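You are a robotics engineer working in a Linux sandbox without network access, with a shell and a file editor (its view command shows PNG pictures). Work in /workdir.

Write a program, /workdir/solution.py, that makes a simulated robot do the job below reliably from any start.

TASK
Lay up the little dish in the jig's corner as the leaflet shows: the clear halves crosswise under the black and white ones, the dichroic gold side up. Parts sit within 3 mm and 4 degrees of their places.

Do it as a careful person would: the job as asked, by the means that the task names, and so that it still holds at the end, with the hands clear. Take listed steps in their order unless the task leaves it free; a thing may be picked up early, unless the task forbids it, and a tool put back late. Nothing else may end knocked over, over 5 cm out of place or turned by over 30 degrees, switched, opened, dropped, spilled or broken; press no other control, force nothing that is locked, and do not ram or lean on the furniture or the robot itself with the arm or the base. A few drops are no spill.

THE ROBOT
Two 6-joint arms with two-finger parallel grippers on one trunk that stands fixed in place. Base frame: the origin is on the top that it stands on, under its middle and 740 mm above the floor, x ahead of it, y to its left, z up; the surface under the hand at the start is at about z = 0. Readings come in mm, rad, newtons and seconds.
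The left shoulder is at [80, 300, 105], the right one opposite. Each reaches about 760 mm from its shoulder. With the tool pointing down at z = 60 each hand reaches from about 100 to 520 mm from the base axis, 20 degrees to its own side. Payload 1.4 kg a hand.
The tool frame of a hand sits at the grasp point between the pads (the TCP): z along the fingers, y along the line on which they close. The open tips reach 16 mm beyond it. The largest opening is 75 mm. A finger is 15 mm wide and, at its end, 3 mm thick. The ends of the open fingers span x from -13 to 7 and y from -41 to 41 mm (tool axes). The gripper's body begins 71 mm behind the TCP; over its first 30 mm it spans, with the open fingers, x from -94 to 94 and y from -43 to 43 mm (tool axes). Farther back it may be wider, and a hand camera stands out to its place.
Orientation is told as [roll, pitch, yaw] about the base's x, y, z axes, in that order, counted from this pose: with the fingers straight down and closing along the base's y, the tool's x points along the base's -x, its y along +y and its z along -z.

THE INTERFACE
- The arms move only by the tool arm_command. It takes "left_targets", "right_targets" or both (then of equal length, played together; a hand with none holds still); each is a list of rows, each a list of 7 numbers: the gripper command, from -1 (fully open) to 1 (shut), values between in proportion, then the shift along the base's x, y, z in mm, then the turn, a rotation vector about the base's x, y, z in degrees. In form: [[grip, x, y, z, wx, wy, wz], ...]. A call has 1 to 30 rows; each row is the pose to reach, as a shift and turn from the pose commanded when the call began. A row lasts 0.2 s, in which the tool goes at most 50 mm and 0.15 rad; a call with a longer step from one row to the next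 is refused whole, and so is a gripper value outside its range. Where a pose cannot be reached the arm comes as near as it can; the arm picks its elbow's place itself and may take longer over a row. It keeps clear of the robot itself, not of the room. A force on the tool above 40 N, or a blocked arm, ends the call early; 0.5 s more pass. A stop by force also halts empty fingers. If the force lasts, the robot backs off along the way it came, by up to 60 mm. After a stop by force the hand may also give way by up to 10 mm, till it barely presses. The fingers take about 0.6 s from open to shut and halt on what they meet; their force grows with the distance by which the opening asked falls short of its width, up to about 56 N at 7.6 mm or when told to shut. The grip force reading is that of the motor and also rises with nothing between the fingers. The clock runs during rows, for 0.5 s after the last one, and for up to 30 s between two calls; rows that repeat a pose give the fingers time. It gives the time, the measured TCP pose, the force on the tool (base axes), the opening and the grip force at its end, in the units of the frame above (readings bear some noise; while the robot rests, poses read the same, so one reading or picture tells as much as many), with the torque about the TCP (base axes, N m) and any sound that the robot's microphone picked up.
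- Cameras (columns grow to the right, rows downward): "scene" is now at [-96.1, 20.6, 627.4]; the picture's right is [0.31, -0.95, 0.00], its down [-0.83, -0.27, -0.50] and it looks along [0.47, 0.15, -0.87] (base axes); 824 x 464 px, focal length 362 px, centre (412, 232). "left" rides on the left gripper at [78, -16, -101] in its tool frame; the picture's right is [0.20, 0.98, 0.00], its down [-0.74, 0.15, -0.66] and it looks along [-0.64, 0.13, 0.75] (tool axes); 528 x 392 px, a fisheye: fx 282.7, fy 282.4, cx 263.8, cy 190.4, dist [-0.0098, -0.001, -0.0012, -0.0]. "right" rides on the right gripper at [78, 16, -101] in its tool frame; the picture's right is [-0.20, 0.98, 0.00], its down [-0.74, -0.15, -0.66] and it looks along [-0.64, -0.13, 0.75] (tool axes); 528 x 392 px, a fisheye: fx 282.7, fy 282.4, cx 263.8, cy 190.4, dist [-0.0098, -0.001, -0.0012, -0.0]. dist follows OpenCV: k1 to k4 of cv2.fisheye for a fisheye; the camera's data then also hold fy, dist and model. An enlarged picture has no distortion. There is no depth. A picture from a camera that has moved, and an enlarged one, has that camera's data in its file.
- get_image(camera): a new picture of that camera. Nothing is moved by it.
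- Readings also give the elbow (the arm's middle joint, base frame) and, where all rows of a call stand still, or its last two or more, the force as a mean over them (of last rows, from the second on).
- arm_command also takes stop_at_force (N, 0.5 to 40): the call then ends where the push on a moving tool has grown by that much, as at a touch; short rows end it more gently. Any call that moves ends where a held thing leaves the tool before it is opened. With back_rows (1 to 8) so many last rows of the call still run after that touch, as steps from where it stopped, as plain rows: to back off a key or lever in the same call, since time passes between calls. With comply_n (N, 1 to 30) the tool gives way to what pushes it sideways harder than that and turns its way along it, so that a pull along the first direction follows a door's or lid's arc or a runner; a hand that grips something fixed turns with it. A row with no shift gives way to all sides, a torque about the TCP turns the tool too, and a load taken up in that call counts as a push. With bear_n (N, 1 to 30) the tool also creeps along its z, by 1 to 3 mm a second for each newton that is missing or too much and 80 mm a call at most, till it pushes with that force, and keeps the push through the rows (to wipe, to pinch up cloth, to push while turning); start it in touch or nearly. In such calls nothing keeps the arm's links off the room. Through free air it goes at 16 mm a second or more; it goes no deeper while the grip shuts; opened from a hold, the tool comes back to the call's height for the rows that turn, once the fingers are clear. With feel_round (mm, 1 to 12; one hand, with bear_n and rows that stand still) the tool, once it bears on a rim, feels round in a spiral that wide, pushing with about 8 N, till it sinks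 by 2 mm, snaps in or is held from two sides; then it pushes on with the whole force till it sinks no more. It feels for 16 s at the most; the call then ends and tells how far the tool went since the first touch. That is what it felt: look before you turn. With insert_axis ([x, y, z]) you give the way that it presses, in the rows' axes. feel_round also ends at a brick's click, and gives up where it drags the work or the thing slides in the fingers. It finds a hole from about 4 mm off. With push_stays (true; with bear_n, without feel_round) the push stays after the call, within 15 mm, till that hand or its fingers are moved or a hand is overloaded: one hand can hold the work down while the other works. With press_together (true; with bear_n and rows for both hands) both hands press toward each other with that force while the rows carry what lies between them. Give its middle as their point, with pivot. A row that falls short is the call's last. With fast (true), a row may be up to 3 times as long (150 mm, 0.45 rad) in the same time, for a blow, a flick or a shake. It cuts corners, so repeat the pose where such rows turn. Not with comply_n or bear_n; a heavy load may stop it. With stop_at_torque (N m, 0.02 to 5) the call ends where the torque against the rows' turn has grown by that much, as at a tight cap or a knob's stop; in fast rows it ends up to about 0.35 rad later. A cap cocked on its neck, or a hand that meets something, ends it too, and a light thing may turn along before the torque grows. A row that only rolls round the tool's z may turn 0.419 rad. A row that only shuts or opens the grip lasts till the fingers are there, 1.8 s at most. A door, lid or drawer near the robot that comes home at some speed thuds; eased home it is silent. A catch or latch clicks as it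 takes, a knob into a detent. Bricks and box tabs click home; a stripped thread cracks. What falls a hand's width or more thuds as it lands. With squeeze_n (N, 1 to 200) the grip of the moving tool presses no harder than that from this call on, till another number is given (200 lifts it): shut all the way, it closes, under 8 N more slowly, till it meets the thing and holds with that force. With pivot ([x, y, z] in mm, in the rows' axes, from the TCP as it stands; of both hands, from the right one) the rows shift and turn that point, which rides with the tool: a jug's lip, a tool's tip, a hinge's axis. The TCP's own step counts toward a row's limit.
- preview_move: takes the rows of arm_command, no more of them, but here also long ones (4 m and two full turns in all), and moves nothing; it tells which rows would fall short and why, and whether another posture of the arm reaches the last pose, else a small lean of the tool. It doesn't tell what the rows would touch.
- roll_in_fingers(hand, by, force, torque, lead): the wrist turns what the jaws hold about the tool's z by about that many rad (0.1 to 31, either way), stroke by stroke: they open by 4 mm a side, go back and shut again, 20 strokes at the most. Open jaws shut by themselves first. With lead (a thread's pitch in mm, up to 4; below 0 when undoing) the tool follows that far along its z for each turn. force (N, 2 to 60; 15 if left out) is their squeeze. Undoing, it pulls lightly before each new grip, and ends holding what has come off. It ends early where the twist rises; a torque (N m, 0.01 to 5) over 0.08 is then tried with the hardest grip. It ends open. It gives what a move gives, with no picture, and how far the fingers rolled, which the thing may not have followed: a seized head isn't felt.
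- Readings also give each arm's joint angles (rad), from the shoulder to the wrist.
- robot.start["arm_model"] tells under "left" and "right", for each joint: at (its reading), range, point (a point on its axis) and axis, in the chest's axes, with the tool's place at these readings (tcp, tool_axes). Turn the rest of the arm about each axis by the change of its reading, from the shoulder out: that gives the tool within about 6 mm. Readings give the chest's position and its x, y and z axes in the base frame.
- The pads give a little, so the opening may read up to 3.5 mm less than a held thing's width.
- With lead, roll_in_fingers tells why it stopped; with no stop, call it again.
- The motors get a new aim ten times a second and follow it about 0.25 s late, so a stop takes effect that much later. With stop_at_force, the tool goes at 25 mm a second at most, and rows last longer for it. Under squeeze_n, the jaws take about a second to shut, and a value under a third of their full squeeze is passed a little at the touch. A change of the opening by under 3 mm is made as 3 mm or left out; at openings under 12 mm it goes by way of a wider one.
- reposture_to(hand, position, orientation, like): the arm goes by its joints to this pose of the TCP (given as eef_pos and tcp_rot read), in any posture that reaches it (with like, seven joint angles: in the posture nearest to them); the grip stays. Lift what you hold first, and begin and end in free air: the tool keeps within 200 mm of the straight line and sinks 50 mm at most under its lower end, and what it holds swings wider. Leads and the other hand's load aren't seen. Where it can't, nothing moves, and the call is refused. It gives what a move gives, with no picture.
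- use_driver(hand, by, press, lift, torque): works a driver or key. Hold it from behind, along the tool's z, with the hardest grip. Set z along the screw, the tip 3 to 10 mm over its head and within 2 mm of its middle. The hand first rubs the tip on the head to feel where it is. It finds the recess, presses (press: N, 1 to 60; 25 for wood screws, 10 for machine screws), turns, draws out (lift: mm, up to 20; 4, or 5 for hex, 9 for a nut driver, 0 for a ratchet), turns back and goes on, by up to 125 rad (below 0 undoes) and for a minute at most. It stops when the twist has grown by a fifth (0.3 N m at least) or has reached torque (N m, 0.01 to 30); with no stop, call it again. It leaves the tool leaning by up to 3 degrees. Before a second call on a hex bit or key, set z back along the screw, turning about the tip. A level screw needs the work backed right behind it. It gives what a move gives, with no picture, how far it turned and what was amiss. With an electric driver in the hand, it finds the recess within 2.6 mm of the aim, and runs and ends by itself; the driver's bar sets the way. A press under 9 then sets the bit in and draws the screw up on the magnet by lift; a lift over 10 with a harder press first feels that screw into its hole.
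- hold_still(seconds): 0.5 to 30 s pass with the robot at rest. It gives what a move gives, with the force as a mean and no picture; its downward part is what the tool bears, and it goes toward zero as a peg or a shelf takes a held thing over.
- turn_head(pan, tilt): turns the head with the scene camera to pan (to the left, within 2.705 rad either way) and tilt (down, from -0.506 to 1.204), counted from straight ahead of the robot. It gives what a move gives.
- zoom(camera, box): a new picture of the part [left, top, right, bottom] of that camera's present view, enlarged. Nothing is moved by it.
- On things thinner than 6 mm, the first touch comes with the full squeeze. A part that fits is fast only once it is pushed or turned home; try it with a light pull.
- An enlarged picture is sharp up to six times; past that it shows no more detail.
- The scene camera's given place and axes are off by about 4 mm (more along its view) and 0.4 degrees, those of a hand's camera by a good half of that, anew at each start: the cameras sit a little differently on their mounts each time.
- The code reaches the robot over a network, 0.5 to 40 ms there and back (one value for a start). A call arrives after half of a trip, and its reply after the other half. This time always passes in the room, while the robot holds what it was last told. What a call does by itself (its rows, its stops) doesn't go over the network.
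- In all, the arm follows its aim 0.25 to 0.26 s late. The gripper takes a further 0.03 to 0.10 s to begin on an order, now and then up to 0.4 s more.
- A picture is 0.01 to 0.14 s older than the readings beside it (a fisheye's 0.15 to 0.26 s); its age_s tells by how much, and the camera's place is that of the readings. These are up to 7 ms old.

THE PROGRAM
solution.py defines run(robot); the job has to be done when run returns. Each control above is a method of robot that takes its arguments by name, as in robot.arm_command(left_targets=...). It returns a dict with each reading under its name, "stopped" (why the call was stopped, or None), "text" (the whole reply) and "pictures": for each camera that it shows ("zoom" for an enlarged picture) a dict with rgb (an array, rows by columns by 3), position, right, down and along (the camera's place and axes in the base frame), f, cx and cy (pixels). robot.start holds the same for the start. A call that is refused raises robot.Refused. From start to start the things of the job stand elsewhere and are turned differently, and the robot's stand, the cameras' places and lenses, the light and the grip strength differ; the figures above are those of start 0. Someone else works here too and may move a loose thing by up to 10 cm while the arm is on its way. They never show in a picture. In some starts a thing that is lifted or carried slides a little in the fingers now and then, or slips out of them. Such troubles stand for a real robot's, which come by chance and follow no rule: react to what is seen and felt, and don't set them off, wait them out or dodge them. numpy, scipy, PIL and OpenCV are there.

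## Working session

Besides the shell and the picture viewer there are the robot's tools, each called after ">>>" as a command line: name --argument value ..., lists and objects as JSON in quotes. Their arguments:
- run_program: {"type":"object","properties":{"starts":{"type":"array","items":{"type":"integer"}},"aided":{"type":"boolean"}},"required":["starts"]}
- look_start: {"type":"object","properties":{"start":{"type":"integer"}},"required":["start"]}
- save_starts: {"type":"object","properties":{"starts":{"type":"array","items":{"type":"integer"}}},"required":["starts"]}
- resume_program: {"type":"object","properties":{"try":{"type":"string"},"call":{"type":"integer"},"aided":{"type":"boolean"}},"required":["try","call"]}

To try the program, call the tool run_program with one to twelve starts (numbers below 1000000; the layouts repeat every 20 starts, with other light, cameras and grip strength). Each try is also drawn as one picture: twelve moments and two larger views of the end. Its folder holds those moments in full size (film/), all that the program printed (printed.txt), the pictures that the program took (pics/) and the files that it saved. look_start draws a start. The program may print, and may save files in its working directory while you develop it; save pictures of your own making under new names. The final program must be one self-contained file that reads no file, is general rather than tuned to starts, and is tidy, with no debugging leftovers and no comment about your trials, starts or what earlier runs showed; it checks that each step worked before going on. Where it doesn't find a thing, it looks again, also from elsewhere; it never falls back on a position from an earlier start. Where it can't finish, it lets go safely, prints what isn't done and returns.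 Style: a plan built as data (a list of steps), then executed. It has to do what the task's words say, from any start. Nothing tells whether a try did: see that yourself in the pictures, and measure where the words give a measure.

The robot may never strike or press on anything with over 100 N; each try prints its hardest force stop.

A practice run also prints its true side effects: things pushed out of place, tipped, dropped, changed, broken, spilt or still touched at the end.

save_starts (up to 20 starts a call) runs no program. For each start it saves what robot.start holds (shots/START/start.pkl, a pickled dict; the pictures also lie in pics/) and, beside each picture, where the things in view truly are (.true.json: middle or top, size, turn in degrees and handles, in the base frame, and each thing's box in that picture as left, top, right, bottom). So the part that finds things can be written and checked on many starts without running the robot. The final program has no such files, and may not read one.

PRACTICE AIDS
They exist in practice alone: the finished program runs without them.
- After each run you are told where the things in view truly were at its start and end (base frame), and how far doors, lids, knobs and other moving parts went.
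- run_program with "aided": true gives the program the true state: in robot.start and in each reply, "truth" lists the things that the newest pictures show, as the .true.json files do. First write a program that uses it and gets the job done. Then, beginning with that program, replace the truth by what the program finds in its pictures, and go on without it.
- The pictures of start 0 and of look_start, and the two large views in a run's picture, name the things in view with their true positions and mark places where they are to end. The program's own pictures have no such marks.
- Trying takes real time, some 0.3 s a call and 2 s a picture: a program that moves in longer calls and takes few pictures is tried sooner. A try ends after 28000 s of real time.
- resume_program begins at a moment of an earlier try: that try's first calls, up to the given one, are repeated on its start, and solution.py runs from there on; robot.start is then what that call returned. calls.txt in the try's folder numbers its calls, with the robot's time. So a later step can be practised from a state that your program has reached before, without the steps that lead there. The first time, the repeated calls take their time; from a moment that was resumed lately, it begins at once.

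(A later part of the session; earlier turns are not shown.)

>>> run_program --starts '[583,604,606,607,589,592,618,599]'

```text
start 583: the program ran to its end; ended at 643 s after 459 calls; force stops 0; side effects: none; picture: runs/043_start583/film.png
truly, at the start (base frame, mm): clear glass half middle [299.0, 592.0, 21.0], turned -78.0 degrees; clear glass half middle [318.0, 505.0, 21.0], turned -78.0 degrees; black glass half middle [338.0, 417.0, 21.0], turned -78.0 degrees; white glass half middle [176.0, 61.0, 21.0], turned -64.0 degrees; broad dichroic bar middle [239.0, 0.0, 21.0], turned -64.0 degrees; slim dichroic bar middle [185.0, -26.0, 21.0], turned -64.0 degrees; dichroic oblong middle [269.0, -63.0, 21.0], turned -64.0 degrees; little dichroic square middle [215.0, -89.0, 21.0], turned -64.0 degrees; turquoise frit pebble middle [293.0, -114.0, 23.0], turned -64.0 degrees; turquoise frit pebble middle [239.0, -140.0, 23.0], turned -64.0 degrees; lay-up leaflet middle [590.0, 283.0, 133.0], turned -80.0 degrees; ribbed sheet rest middle [318.0, 505.0, 10.0], turned -78.0 degrees; sealed aqua frit jar middle [630.0, -220.0, 48.0], turned -102.0 degrees; sealed ivory frit jar middle [660.0, -320.0, 48.0], turned -82.0 degrees; ribbed offcut rest middle [220.0, -29.0, 10.0], turned -64.0 degrees
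truly, at the end (base frame, mm): clear glass half middle [315.0, 200.0, 14.0], turned 180.0 degrees; clear glass half middle [365.0, 200.0, 14.0], turned 0.0 degrees; black glass half middle [340.0, 225.0, 17.0], turned -90.0 degrees; white glass half middle [340.0, 175.0, 17.0], turned 90.0 degrees; broad dichroic bar middle [376.0, 225.0, 20.0], turned -90.0 degrees; slim dichroic bar middle [302.0, 225.0, 20.0], turned -89.0 degrees; dichroic oblong middle [349.0, 225.0, 20.0], turned -90.0 degrees; little dichroic square middle [322.0, 227.0, 20.0], turned -180.0 degrees; turquoise frit pebble middle [365.0, 174.0, 22.0], turned 114.0 degrees; turquoise frit pebble middle [314.0, 175.0, 22.0], turned -65.0 degrees; ribbed sheet rest middle [318.0, 505.0, 10.0], turned -78.0 degrees; lay-up leaflet middle [590.0, 283.0, 133.0], turned -80.0 degrees; ribbed offcut rest middle [220.0, -29.0, 10.0], turned -64.0 degrees; sealed aqua frit jar middle [630.0, -220.0, 48.0], turned -102.0 degrees; sealed ivory frit jar middle [660.0, -320.0, 48.0], turned -82.0 degrees
The dish is laid up.

start 604: the program ran to its end; ended at 1085 s after 749 calls; force stops 0; side effects: none; picture: runs/043_start604/film.png
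truly, at the start (base frame, mm): clear glass half middle [286.0, 474.0, 21.0], turned -99.0 degrees; clear glass half middle [272.0, 385.0, 21.0], turned -99.0 degrees; black glass half middle [258.0, 296.0, 21.0], turned -99.0 degrees; white glass half middle [170.0, -8.0, 21.0], turned -66.0 degrees; broad dichroic bar middle [231.0, -71.0, 21.0], turned -66.0 degrees; slim dichroic bar middle [177.0, -96.0, 21.0], turned -66.0 degrees; dichroic oblong middle [260.0, -135.0, 21.0], turned -66.0 degrees; little dichroic square middle [206.0, -159.0, 21.0], turned -66.0 degrees; turquoise frit pebble middle [283.0, -186.0, 23.0], turned -66.0 degrees; turquoise frit pebble middle [229.0, -210.0, 23.0], turned -66.0 degrees; lay-up leaflet middle [547.0, 196.0, 133.0], turned -76.0 degrees; ribbed sheet rest middle [272.0, 385.0, 10.0], turned -99.0 degrees; sealed aqua frit jar middle [630.0, -320.0, 48.0], turned -102.0 degrees; ribbed offcut rest middle [211.0, -100.0, 10.0], turned -66.0 degrees; sealed ivory frit jar middle [660.0, -420.0, 48.0], turned -82.0 degrees
truly, at the end (base frame, mm): clear glass half middle [315.0, 100.0, 14.0], turned -180.0 degrees; clear glass half middle [365.0, 100.0, 14.0], turned 180.0 degrees; black glass half middle [258.0, 296.0, 21.0], turned -99.0 degrees; white glass half middle [170.0, -8.0, 21.0], turned -66.0 degrees; broad dichroic bar middle [231.0, -71.0, 21.0], turned -66.0 degrees; slim dichroic bar middle [177.0, -96.0, 21.0], turned -66.0 degrees; dichroic oblong middle [260.0, -135.0, 21.0], turned -66.0 degrees; little dichroic square middle [206.0, -159.0, 21.0], turned -66.0 degrees; turquoise frit pebble middle [283.0, -186.0, 23.0], turned -66.0 degrees; turquoise frit pebble middle [229.0, -210.0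, 23.0], turned -66.0 degrees; ribbed sheet rest middle [272.0, 385.0, 10.0], turned -99.0 degrees; ribbed offcut rest middle [211.0, -100.0, 10.0], turned -66.0 degrees; lay-up leaflet middle [547.0, 196.0, 133.0], turned -76.0 degrees; sealed aqua frit jar middle [630.0, -320.0, 48.0], turned -102.0 degrees; sealed ivory frit jar middle [660.0, -420.0, 48.0], turned -82.0 degrees
Not in place: clear half, clear half, black half, white half, broad bar, slim bar, oblong, square, pebble, pebble.

start 606: the program ran to its end; ended at 679 s after 476 calls; force stops 0; side effects: none; picture: runs/043_start606/film.png
truly, at the start (base frame, mm): clear glass half middle [237.0, 393.0, 21.0], turned -86.0 degrees; clear glass half middle [243.0, 303.0, 21.0], turned -86.0 degrees; black glass half middle [249.0, 213.0, 21.0], turned -86.0 degrees; white glass half middle [290.0, -153.0, 21.0], turned -71.0 degrees; broad dichroic bar middle [345.0, -221.0, 21.0], turned -71.0 degrees; slim dichroic bar middle [289.0, -241.0, 21.0], turned -71.0 degrees; dichroic oblong middle [368.0, -287.0, 21.0], turned -71.0 degrees; little dichroic square middle [312.0, -307.0, 21.0], turned -71.0 degrees; turquoise frit pebble middle [387.0, -340.0, 23.0], turned -71.0 degrees; turquoise frit pebble middle [330.0, -359.0, 23.0], turned -71.0 degrees; ribbed offcut rest middle [323.0, -248.0, 10.0], turned -71.0 degrees; lay-up leaflet middle [525.0, 164.0, 133.0], turned -86.0 degrees; ribbed sheet rest middle [243.0, 303.0, 10.0], turned -86.0 degrees; sealed aqua frit jar middle [580.0, -370.0, 48.0], turned -102.0 degrees; sealed ivory frit jar middle [610.0, -470.0, 48.0], turned -82.0 degrees
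truly, at the end (base frame, mm): clear glass half middle [265.0, 50.0, 14.0], turned -180.0 degrees; clear glass half middle [315.0, 50.0, 14.0], turned 180.0 degrees; black glass half middle [290.0, 75.0, 17.0], turned -90.0 degrees; white glass half middle [290.0, 25.0, 17.0], turned -90.0 degrees; broad dichroic bar middle [326.0, 75.0, 20.0], turned 90.0 degrees; slim dichroic bar middle [252.0, 75.0, 20.0], turned 90.0 degrees; dichroic oblong middle [298.0, 76.0, 20.0], turned -90.0 degrees; little dichroic square middle [273.0, 76.0, 20.0], turned -180.0 degrees; turquoise frit pebble middle [316.0, 26.0, 22.0], turned -11.0 degrees; turquoise frit pebble middle [264.0, 26.0, 22.0], turned -132.0 degrees; ribbed sheet rest middle [243.0, 303.0, 10.0], turned -86.0 degrees; ribbed offcut rest middle [323.0, -248.0, 10.0], turned -71.0 degrees; sealed aqua frit jar middle [580.0, -370.0, 48.0], turned -102.0 degrees; lay-up leaflet middle [525.0, 164.0, 133.0], turned -86.0 degrees; sealed ivory frit jar middle [610.0, -470.0, 48.0], turned -82.0 degrees
Starting over with this step: the clear half slipped out of the fingers.
The dish is laid up.

start 607: the program ran to its end; ended at 613 s after 453 calls; force stops 0; side effects: none; picture: runs/043_start607/film.png
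truly, at the start (base frame, mm): clear glass half middle [227.0, 8.0, 21.0], turned -118.0 degrees; clear glass half middle [186.0, -72.0, 21.0], turned -118.0 degrees; black glass half middle [144.0, -151.0, 21.0], turned -118.0 degrees; white glass half middle [324.0, -437.0, 21.0], turned -109.0 degrees; broad dichroic bar middle [326.0, -525.0, 21.0], turned -109.0 degrees; slim dichroic bar middle [269.0, -505.0, 21.0], turned -109.0 degrees; dichroic oblong middle [303.0, -591.0, 21.0], turned -109.0 degrees; little dichroic square middle [246.0, -571.0, 21.0], turned -109.0 degrees; turquoise frit pebble middle [285.0, -644.0, 23.0], turned -109.0 degrees; turquoise frit pebble middle [228.0, -624.0, 23.0], turned -109.0 degrees; ribbed offcut rest middle [291.0, -532.0, 10.0], turned -109.0 degrees; ribbed sheet rest middle [186.0, -72.0, 10.0], turned -118.0 degrees
truly, at the end (base frame, mm): clear glass half middle [315.0, -200.0, 14.0], turned 0.0 degrees; clear glass half middle [365.0, -200.0, 14.0], turned 0.0 degrees; black glass half middle [340.0, -175.0, 17.0], turned 90.0 degrees; white glass half middle [340.0, -225.0, 17.0], turned -90.0 degrees; broad dichroic bar middle [375.0, -176.0, 20.0], turned -90.0 degrees; slim dichroic bar middle [302.0, -175.0, 20.0], turned 90.0 degrees; dichroic oblong middle [349.0, -175.0, 20.0], turned -90.0 degrees; little dichroic square middle [322.0, -175.0, 20.0], turned -90.0 degrees; turquoise frit pebble middle [315.0, -225.0, 22.0], turned -78.0 degrees; turquoise frit pebble middle [366.0, -226.0, 22.0], turned -18.0 degrees; ribbed offcut rest middle [291.0, -532.0, 10.0], turned -109.0 degrees; ribbed sheet rest middle [186.0, -72.0, 10.0], turned -118.0 degrees; lay-up leaflet middle [594.0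, -148.0, 133.0], turned -100.0 degrees
The dish is laid up.

start 589: the program ran to its end; ended at 703 s after 526 calls; force stops 0; side effects: none; picture: runs/043_start589/film.png
truly, at the start (base frame, mm): clear glass half middle [248.0, 399.0, 21.0], turned -60.0 degrees; clear glass half middle [294.0, 321.0, 21.0], turned -60.0 degrees; black glass half middle [339.0, 243.0, 21.0], turned -60.0 degrees; white glass half middle [202.0, -147.0, 21.0], turned -60.0 degrees; broad dichroic bar middle [269.0, -203.0, 21.0], turned -60.0 degrees; slim dichroic bar middle [217.0, -233.0, 21.0], turned -60.0 degrees; dichroic oblong middle [303.0, -264.0, 21.0], turned -60.0 degrees; little dichroic square middle [251.0, -294.0, 21.0], turned -60.0 degrees; turquoise frit pebble middle [331.0, -313.0, 23.0], turned -60.0 degrees; turquoise frit pebble middle [279.0, -343.0, 23.0], turned -60.0 degrees; ribbed sheet rest middle [294.0, 321.0, 10.0], turned -60.0 degrees; ribbed offcut rest middle [252.0, -234.0, 10.0], turned -60.0 degrees; sealed aqua frit jar middle [630.0, -370.0, 48.0], turned -102.0 degrees; lay-up leaflet middle [602.0, -43.0, 133.0], turned -100.0 degrees; sealed ivory frit jar middle [660.0, -470.0, 48.0], turned -82.0 degrees
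truly, at the end (base frame, mm): clear glass half middle [315.0, 50.0, 14.0], turned 180.0 degrees; clear glass half middle [365.0, 50.0, 14.0], turned -180.0 degrees; black glass half middle [340.0, 75.0, 17.0], turned -90.0 degrees; white glass half middle [340.0, 25.0, 17.0], turned -90.0 degrees; broad dichroic bar middle [377.0, 77.0, 20.0], turned 90.0 degrees; slim dichroic bar middle [303.0, 75.0, 20.0], turned 90.0 degrees; dichroic oblong middle [350.0, 76.0, 20.0], turned 90.0 degrees; little dichroic square middle [322.0, 75.0, 20.0], turned -90.0 degrees; turquoise frit pebble middle [366.0, 25.0, 22.0], turned 0.0 degrees; turquoise frit pebble middle [315.0, 25.0, 22.0], turned 179.0 degrees; ribbed sheet rest middle [294.0, 321.0, 10.0], turned -60.0 degrees; ribbed offcut rest middle [252.0, -234.0, 10.0], turned -60.0 degrees; sealed aqua frit jar middle [630.0, -370.0, 48.0], turned -102.0 degrees; sealed ivory frit jar middle [660.0, -470.0, 48.0], turned -82.0 degrees
The dish is laid up.

start 592: the program ran to its end; ended at 620 s after 449 calls; force stops 0; side effects: none; picture: runs/043_start592/film.png
truly, at the start (base frame, mm): clear glass half middle [274.0, 355.0, 21.0], turned -108.0 degrees; clear glass half middle [246.0, 270.0, 21.0], turned -108.0 degrees; black glass half middle [218.0, 184.0, 21.0], turned -108.0 degrees; white glass half middle [322.0, -216.0, 21.0], turned -94.0 degrees; broad dichroic bar middle [347.0, -299.0, 21.0], turned -94.0 degrees; slim dichroic bar middle [287.0, -295.0, 21.0], turned -94.0 degrees; dichroic oblong middle [342.0, -369.0, 21.0], turned -94.0 degrees; little dichroic square middle [282.0, -365.0, 21.0], turned -94.0 degrees; turquoise frit pebble middle [339.0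, -425.0, 23.0], turned -94.0 degrees; turquoise frit pebble middle [279.0, -421.0, 23.0], turned -94.0 degrees; ribbed offcut rest middle [316.0, -315.0, 10.0], turned -94.0 degrees; ribbed sheet rest middle [246.0, 270.0, 10.0], turned -108.0 degrees; sealed aqua frit jar middle [630.0, -420.0, 48.0], turned -102.0 degrees; lay-up leaflet middle [557.0, -12.0, 133.0], turned -80.0 degrees; sealed ivory frit jar middle [660.0, -520.0, 48.0], turned -82.0 degrees
truly, at the end (base frame, mm): clear glass half middle [315.0, 0.0, 14.0], turned 180.0 degrees; clear glass half middle [365.0, 0.0, 14.0], turned 180.0 degrees; black glass half middle [340.0, 25.0, 17.0], turned -90.0 degrees; white glass half middle [340.0, -25.0, 17.0], turned -90.0 degrees; broad dichroic bar middle [377.0, 25.0, 20.0], turned 89.0 degrees; slim dichroic bar middle [302.0, 26.0, 20.0], turned 90.0 degrees; dichroic oblong middle [349.0, 25.0, 20.0], turned -90.0 degrees; little dichroic square middle [323.0, 25.0, 20.0], turned 179.0 degrees; turquoise frit pebble middle [366.0, -26.0, 22.0], turned -4.0 degrees; turquoise frit pebble middle [315.0, -25.0, 22.0], turned -124.0 degrees; ribbed offcut rest middle [316.0, -315.0, 10.0], turned -94.0 degrees; ribbed sheet rest middle [246.0, 270.0, 10.0], turned -108.0 degrees; sealed aqua frit jar middle [630.0, -420.0, 48.0], turned -102.0 degrees; sealed ivory frit jar middle [660.0, -520.0, 48.0], turned -82.0 degrees
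The dish is laid up.

start 618: the program ran to its end; ended at 660 s after 475 calls; force stops 0; side effects: none; picture: runs/043_start618/film.png
truly, at the start (base frame, mm): clear glass half middle [257.0, 379.0, 21.0], turned -65.0 degrees; clear glass half middle [296.0, 298.0, 21.0], turned -65.0 degrees; black glass half middle [335.0, 217.0, 21.0], turned -65.0 degrees; white glass half middle [404.0, -121.0, 21.0], turned -106.0 degrees; broad dichroic bar middle [410.0, -208.0, 21.0], turned -106.0 degrees; slim dichroic bar middle [353.0, -192.0, 21.0], turned -106.0 degrees; dichroic oblong middle [391.0, -276.0, 21.0], turned -106.0 degrees; little dichroic square middle [333.0, -259.0, 21.0], turned -106.0 degrees; turquoise frit pebble middle [375.0, -330.0, 23.0], turned -106.0 degrees; turquoise frit pebble middle [318.0, -313.0, 23.0], turned -106.0 degrees; ribbed offcut rest middle [377.0, -217.0, 10.0], turned -106.0 degrees; ribbed sheet rest middle [296.0, 298.0, 10.0], turned -65.0 degrees; sealed aqua frit jar middle [630.0, -370.0, 48.0], turned -102.0 degrees; lay-up leaflet middle [611.0, 134.0, 133.0], turned -91.0 degrees; sealed ivory frit jar middle [660.0, -470.0, 48.0], turned -82.0 degrees
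truly, at the end (base frame, mm): clear glass half middle [315.0, 50.0, 14.0], turned -180.0 degrees; clear glass half middle [365.0, 50.0, 14.0], turned -180.0 degrees; black glass half middle [340.0, 75.0, 17.0], turned -90.0 degrees; white glass half middle [340.0, 25.0, 17.0], turned -90.0 degrees; broad dichroic bar middle [376.0, 75.0, 20.0], turned -90.0 degrees; slim dichroic bar middle [302.0, 75.0, 20.0], turned -90.0 degrees; dichroic oblong middle [349.0, 75.0, 20.0], turned -90.0 degrees; little dichroic square middle [322.0, 75.0, 20.0], turned 180.0 degrees; turquoise frit pebble middle [316.0, 24.0, 22.0], turned -75.0 degrees; turquoise frit pebble middle [366.0, 25.0, 22.0], turned -16.0 degrees; ribbed sheet rest middle [296.0, 298.0, 10.0], turned -65.0 degrees; ribbed offcut rest middle [376.0, -217.0, 10.0], turned -106.0 degrees; sealed aqua frit jar middle [630.0, -370.0, 48.0], turned -102.0 degrees; lay-up leaflet middle [611.0, 134.0, 133.0], turned -91.0 degrees; sealed ivory frit jar middle [660.0, -470.0, 48.0], turned -82.0 degrees
The dish is laid up.

start 599: the program ran to its end; ended at 701 s after 471 calls; force stops 0; side effects: none; picture: runs/043_start599/film.png
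truly, at the start (base frame, mm): clear glass half middle [309.0, 497.0, 21.0], turned -108.0 degrees; clear glass half middle [281.0, 411.0, 21.0], turned -108.0 degrees; black glass half middle [252.0, 326.0, 21.0], turned -108.0 degrees; white glass half middle [176.0, -10.0, 21.0], turned -78.0 degrees; broad dichroic bar middle [222.0, -84.0, 21.0], turned -78.0 degrees; slim dichroic bar middle [164.0, -97.0, 21.0], turned -78.0 degrees; dichroic oblong middle [237.0, -153.0, 21.0], turned -78.0 degrees; little dichroic square middle [178.0, -165.0, 21.0], turned -78.0 degrees; turquoise frit pebble middle [249.0, -208.0, 23.0], turned -78.0 degrees; turquoise frit pebble middle [190.0, -220.0, 23.0], turned -78.0 degrees; ribbed sheet rest middle [281.0, 411.0, 10.0], turned -108.0 degrees; sealed aqua frit jar middle [630.0, -270.0, 48.0], turned -102.0 degrees; lay-up leaflet middle [558.0, 99.0, 133.0], turned -86.0 degrees; sealed ivory frit jar middle [660.0, -370.0, 48.0], turned -82.0 degrees; ribbed offcut rest middle [197.0, -108.0, 10.0], turned -78.0 degrees
truly, at the end (base frame, mm): clear glass half middle [315.0, 150.0, 14.0], turned -180.0 degrees; clear glass half middle [365.0, 150.0, 14.0], turned 180.0 degrees; black glass half middle [340.0, 175.0, 17.0], turned -90.0 degrees; white glass half middle [340.0, 125.0, 17.0], turned 90.0 degrees; broad dichroic bar middle [376.0, 175.0, 20.0], turned -90.0 degrees; slim dichroic bar middle [303.0, 175.0, 20.0], turned -90.0 degrees; dichroic oblong middle [350.0, 175.0, 20.0], turned -90.0 degrees; little dichroic square middle [322.0, 175.0, 20.0], turned -90.0 degrees; turquoise frit pebble middle [365.0, 125.0, 22.0], turned -15.0 degrees; turquoise frit pebble middle [316.0, 124.0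, 22.0], turned 134.0 degrees; ribbed sheet rest middle [281.0, 411.0, 10.0], turned -108.0 degrees; ribbed offcut rest middle [197.0, -108.0, 10.0], turned -78.0 degrees; lay-up leaflet middle [558.0, 99.0, 133.0], turned -86.0 degrees; sealed aqua frit jar middle [630.0, -270.0, 48.0], turned -102.0 degrees; sealed ivory frit jar middle [660.0, -370.0, 48.0], turned -82.0 degrees
The dish is laid up.
```

```bash
cd /workdir && cmp solution.py final_041.py && timeout 40 python3 - <<'EOF'
import glob,os,cv2,numpy as np
ims=[]
for run,n in (('043_start604',2),('043_start599',1),('043_start606',1)):
    fs=sorted(glob.glob(f'runs/{run}/pics/*zoom.png'),key=lambda f:int(os.path.basename(f).split('_')[0]))[-n:]
    for f in fs:
        im=cv2.resize(cv2.imread(f),(640,360));cv2.putText(im,run[-3:]+' '+os.path.basename(f),(5,20),0,.6,(0,255,255),2);ims.append(im)
cv2.imwrite('dev/a.png',np.vstack([np.hstack(ims[:2]),np.hstack(ims[2:])]))
EOF
```

```text
(no output)
```

View /workdir/dev/a.png

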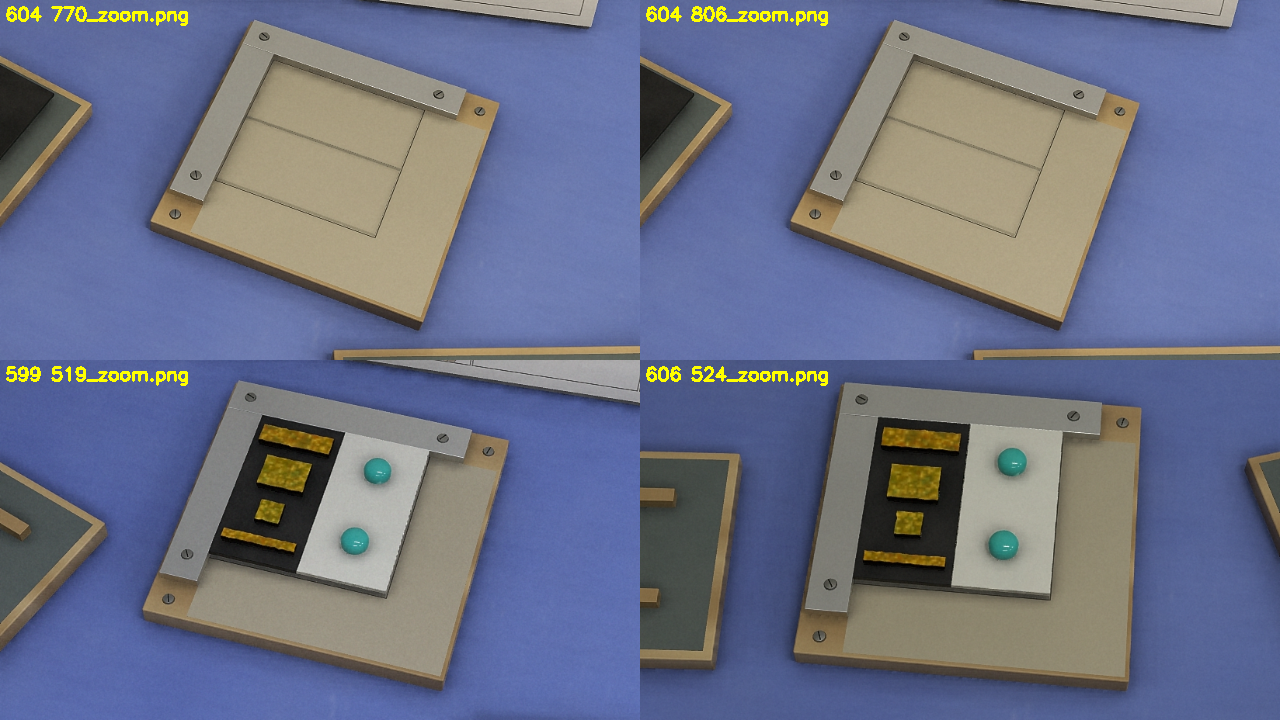

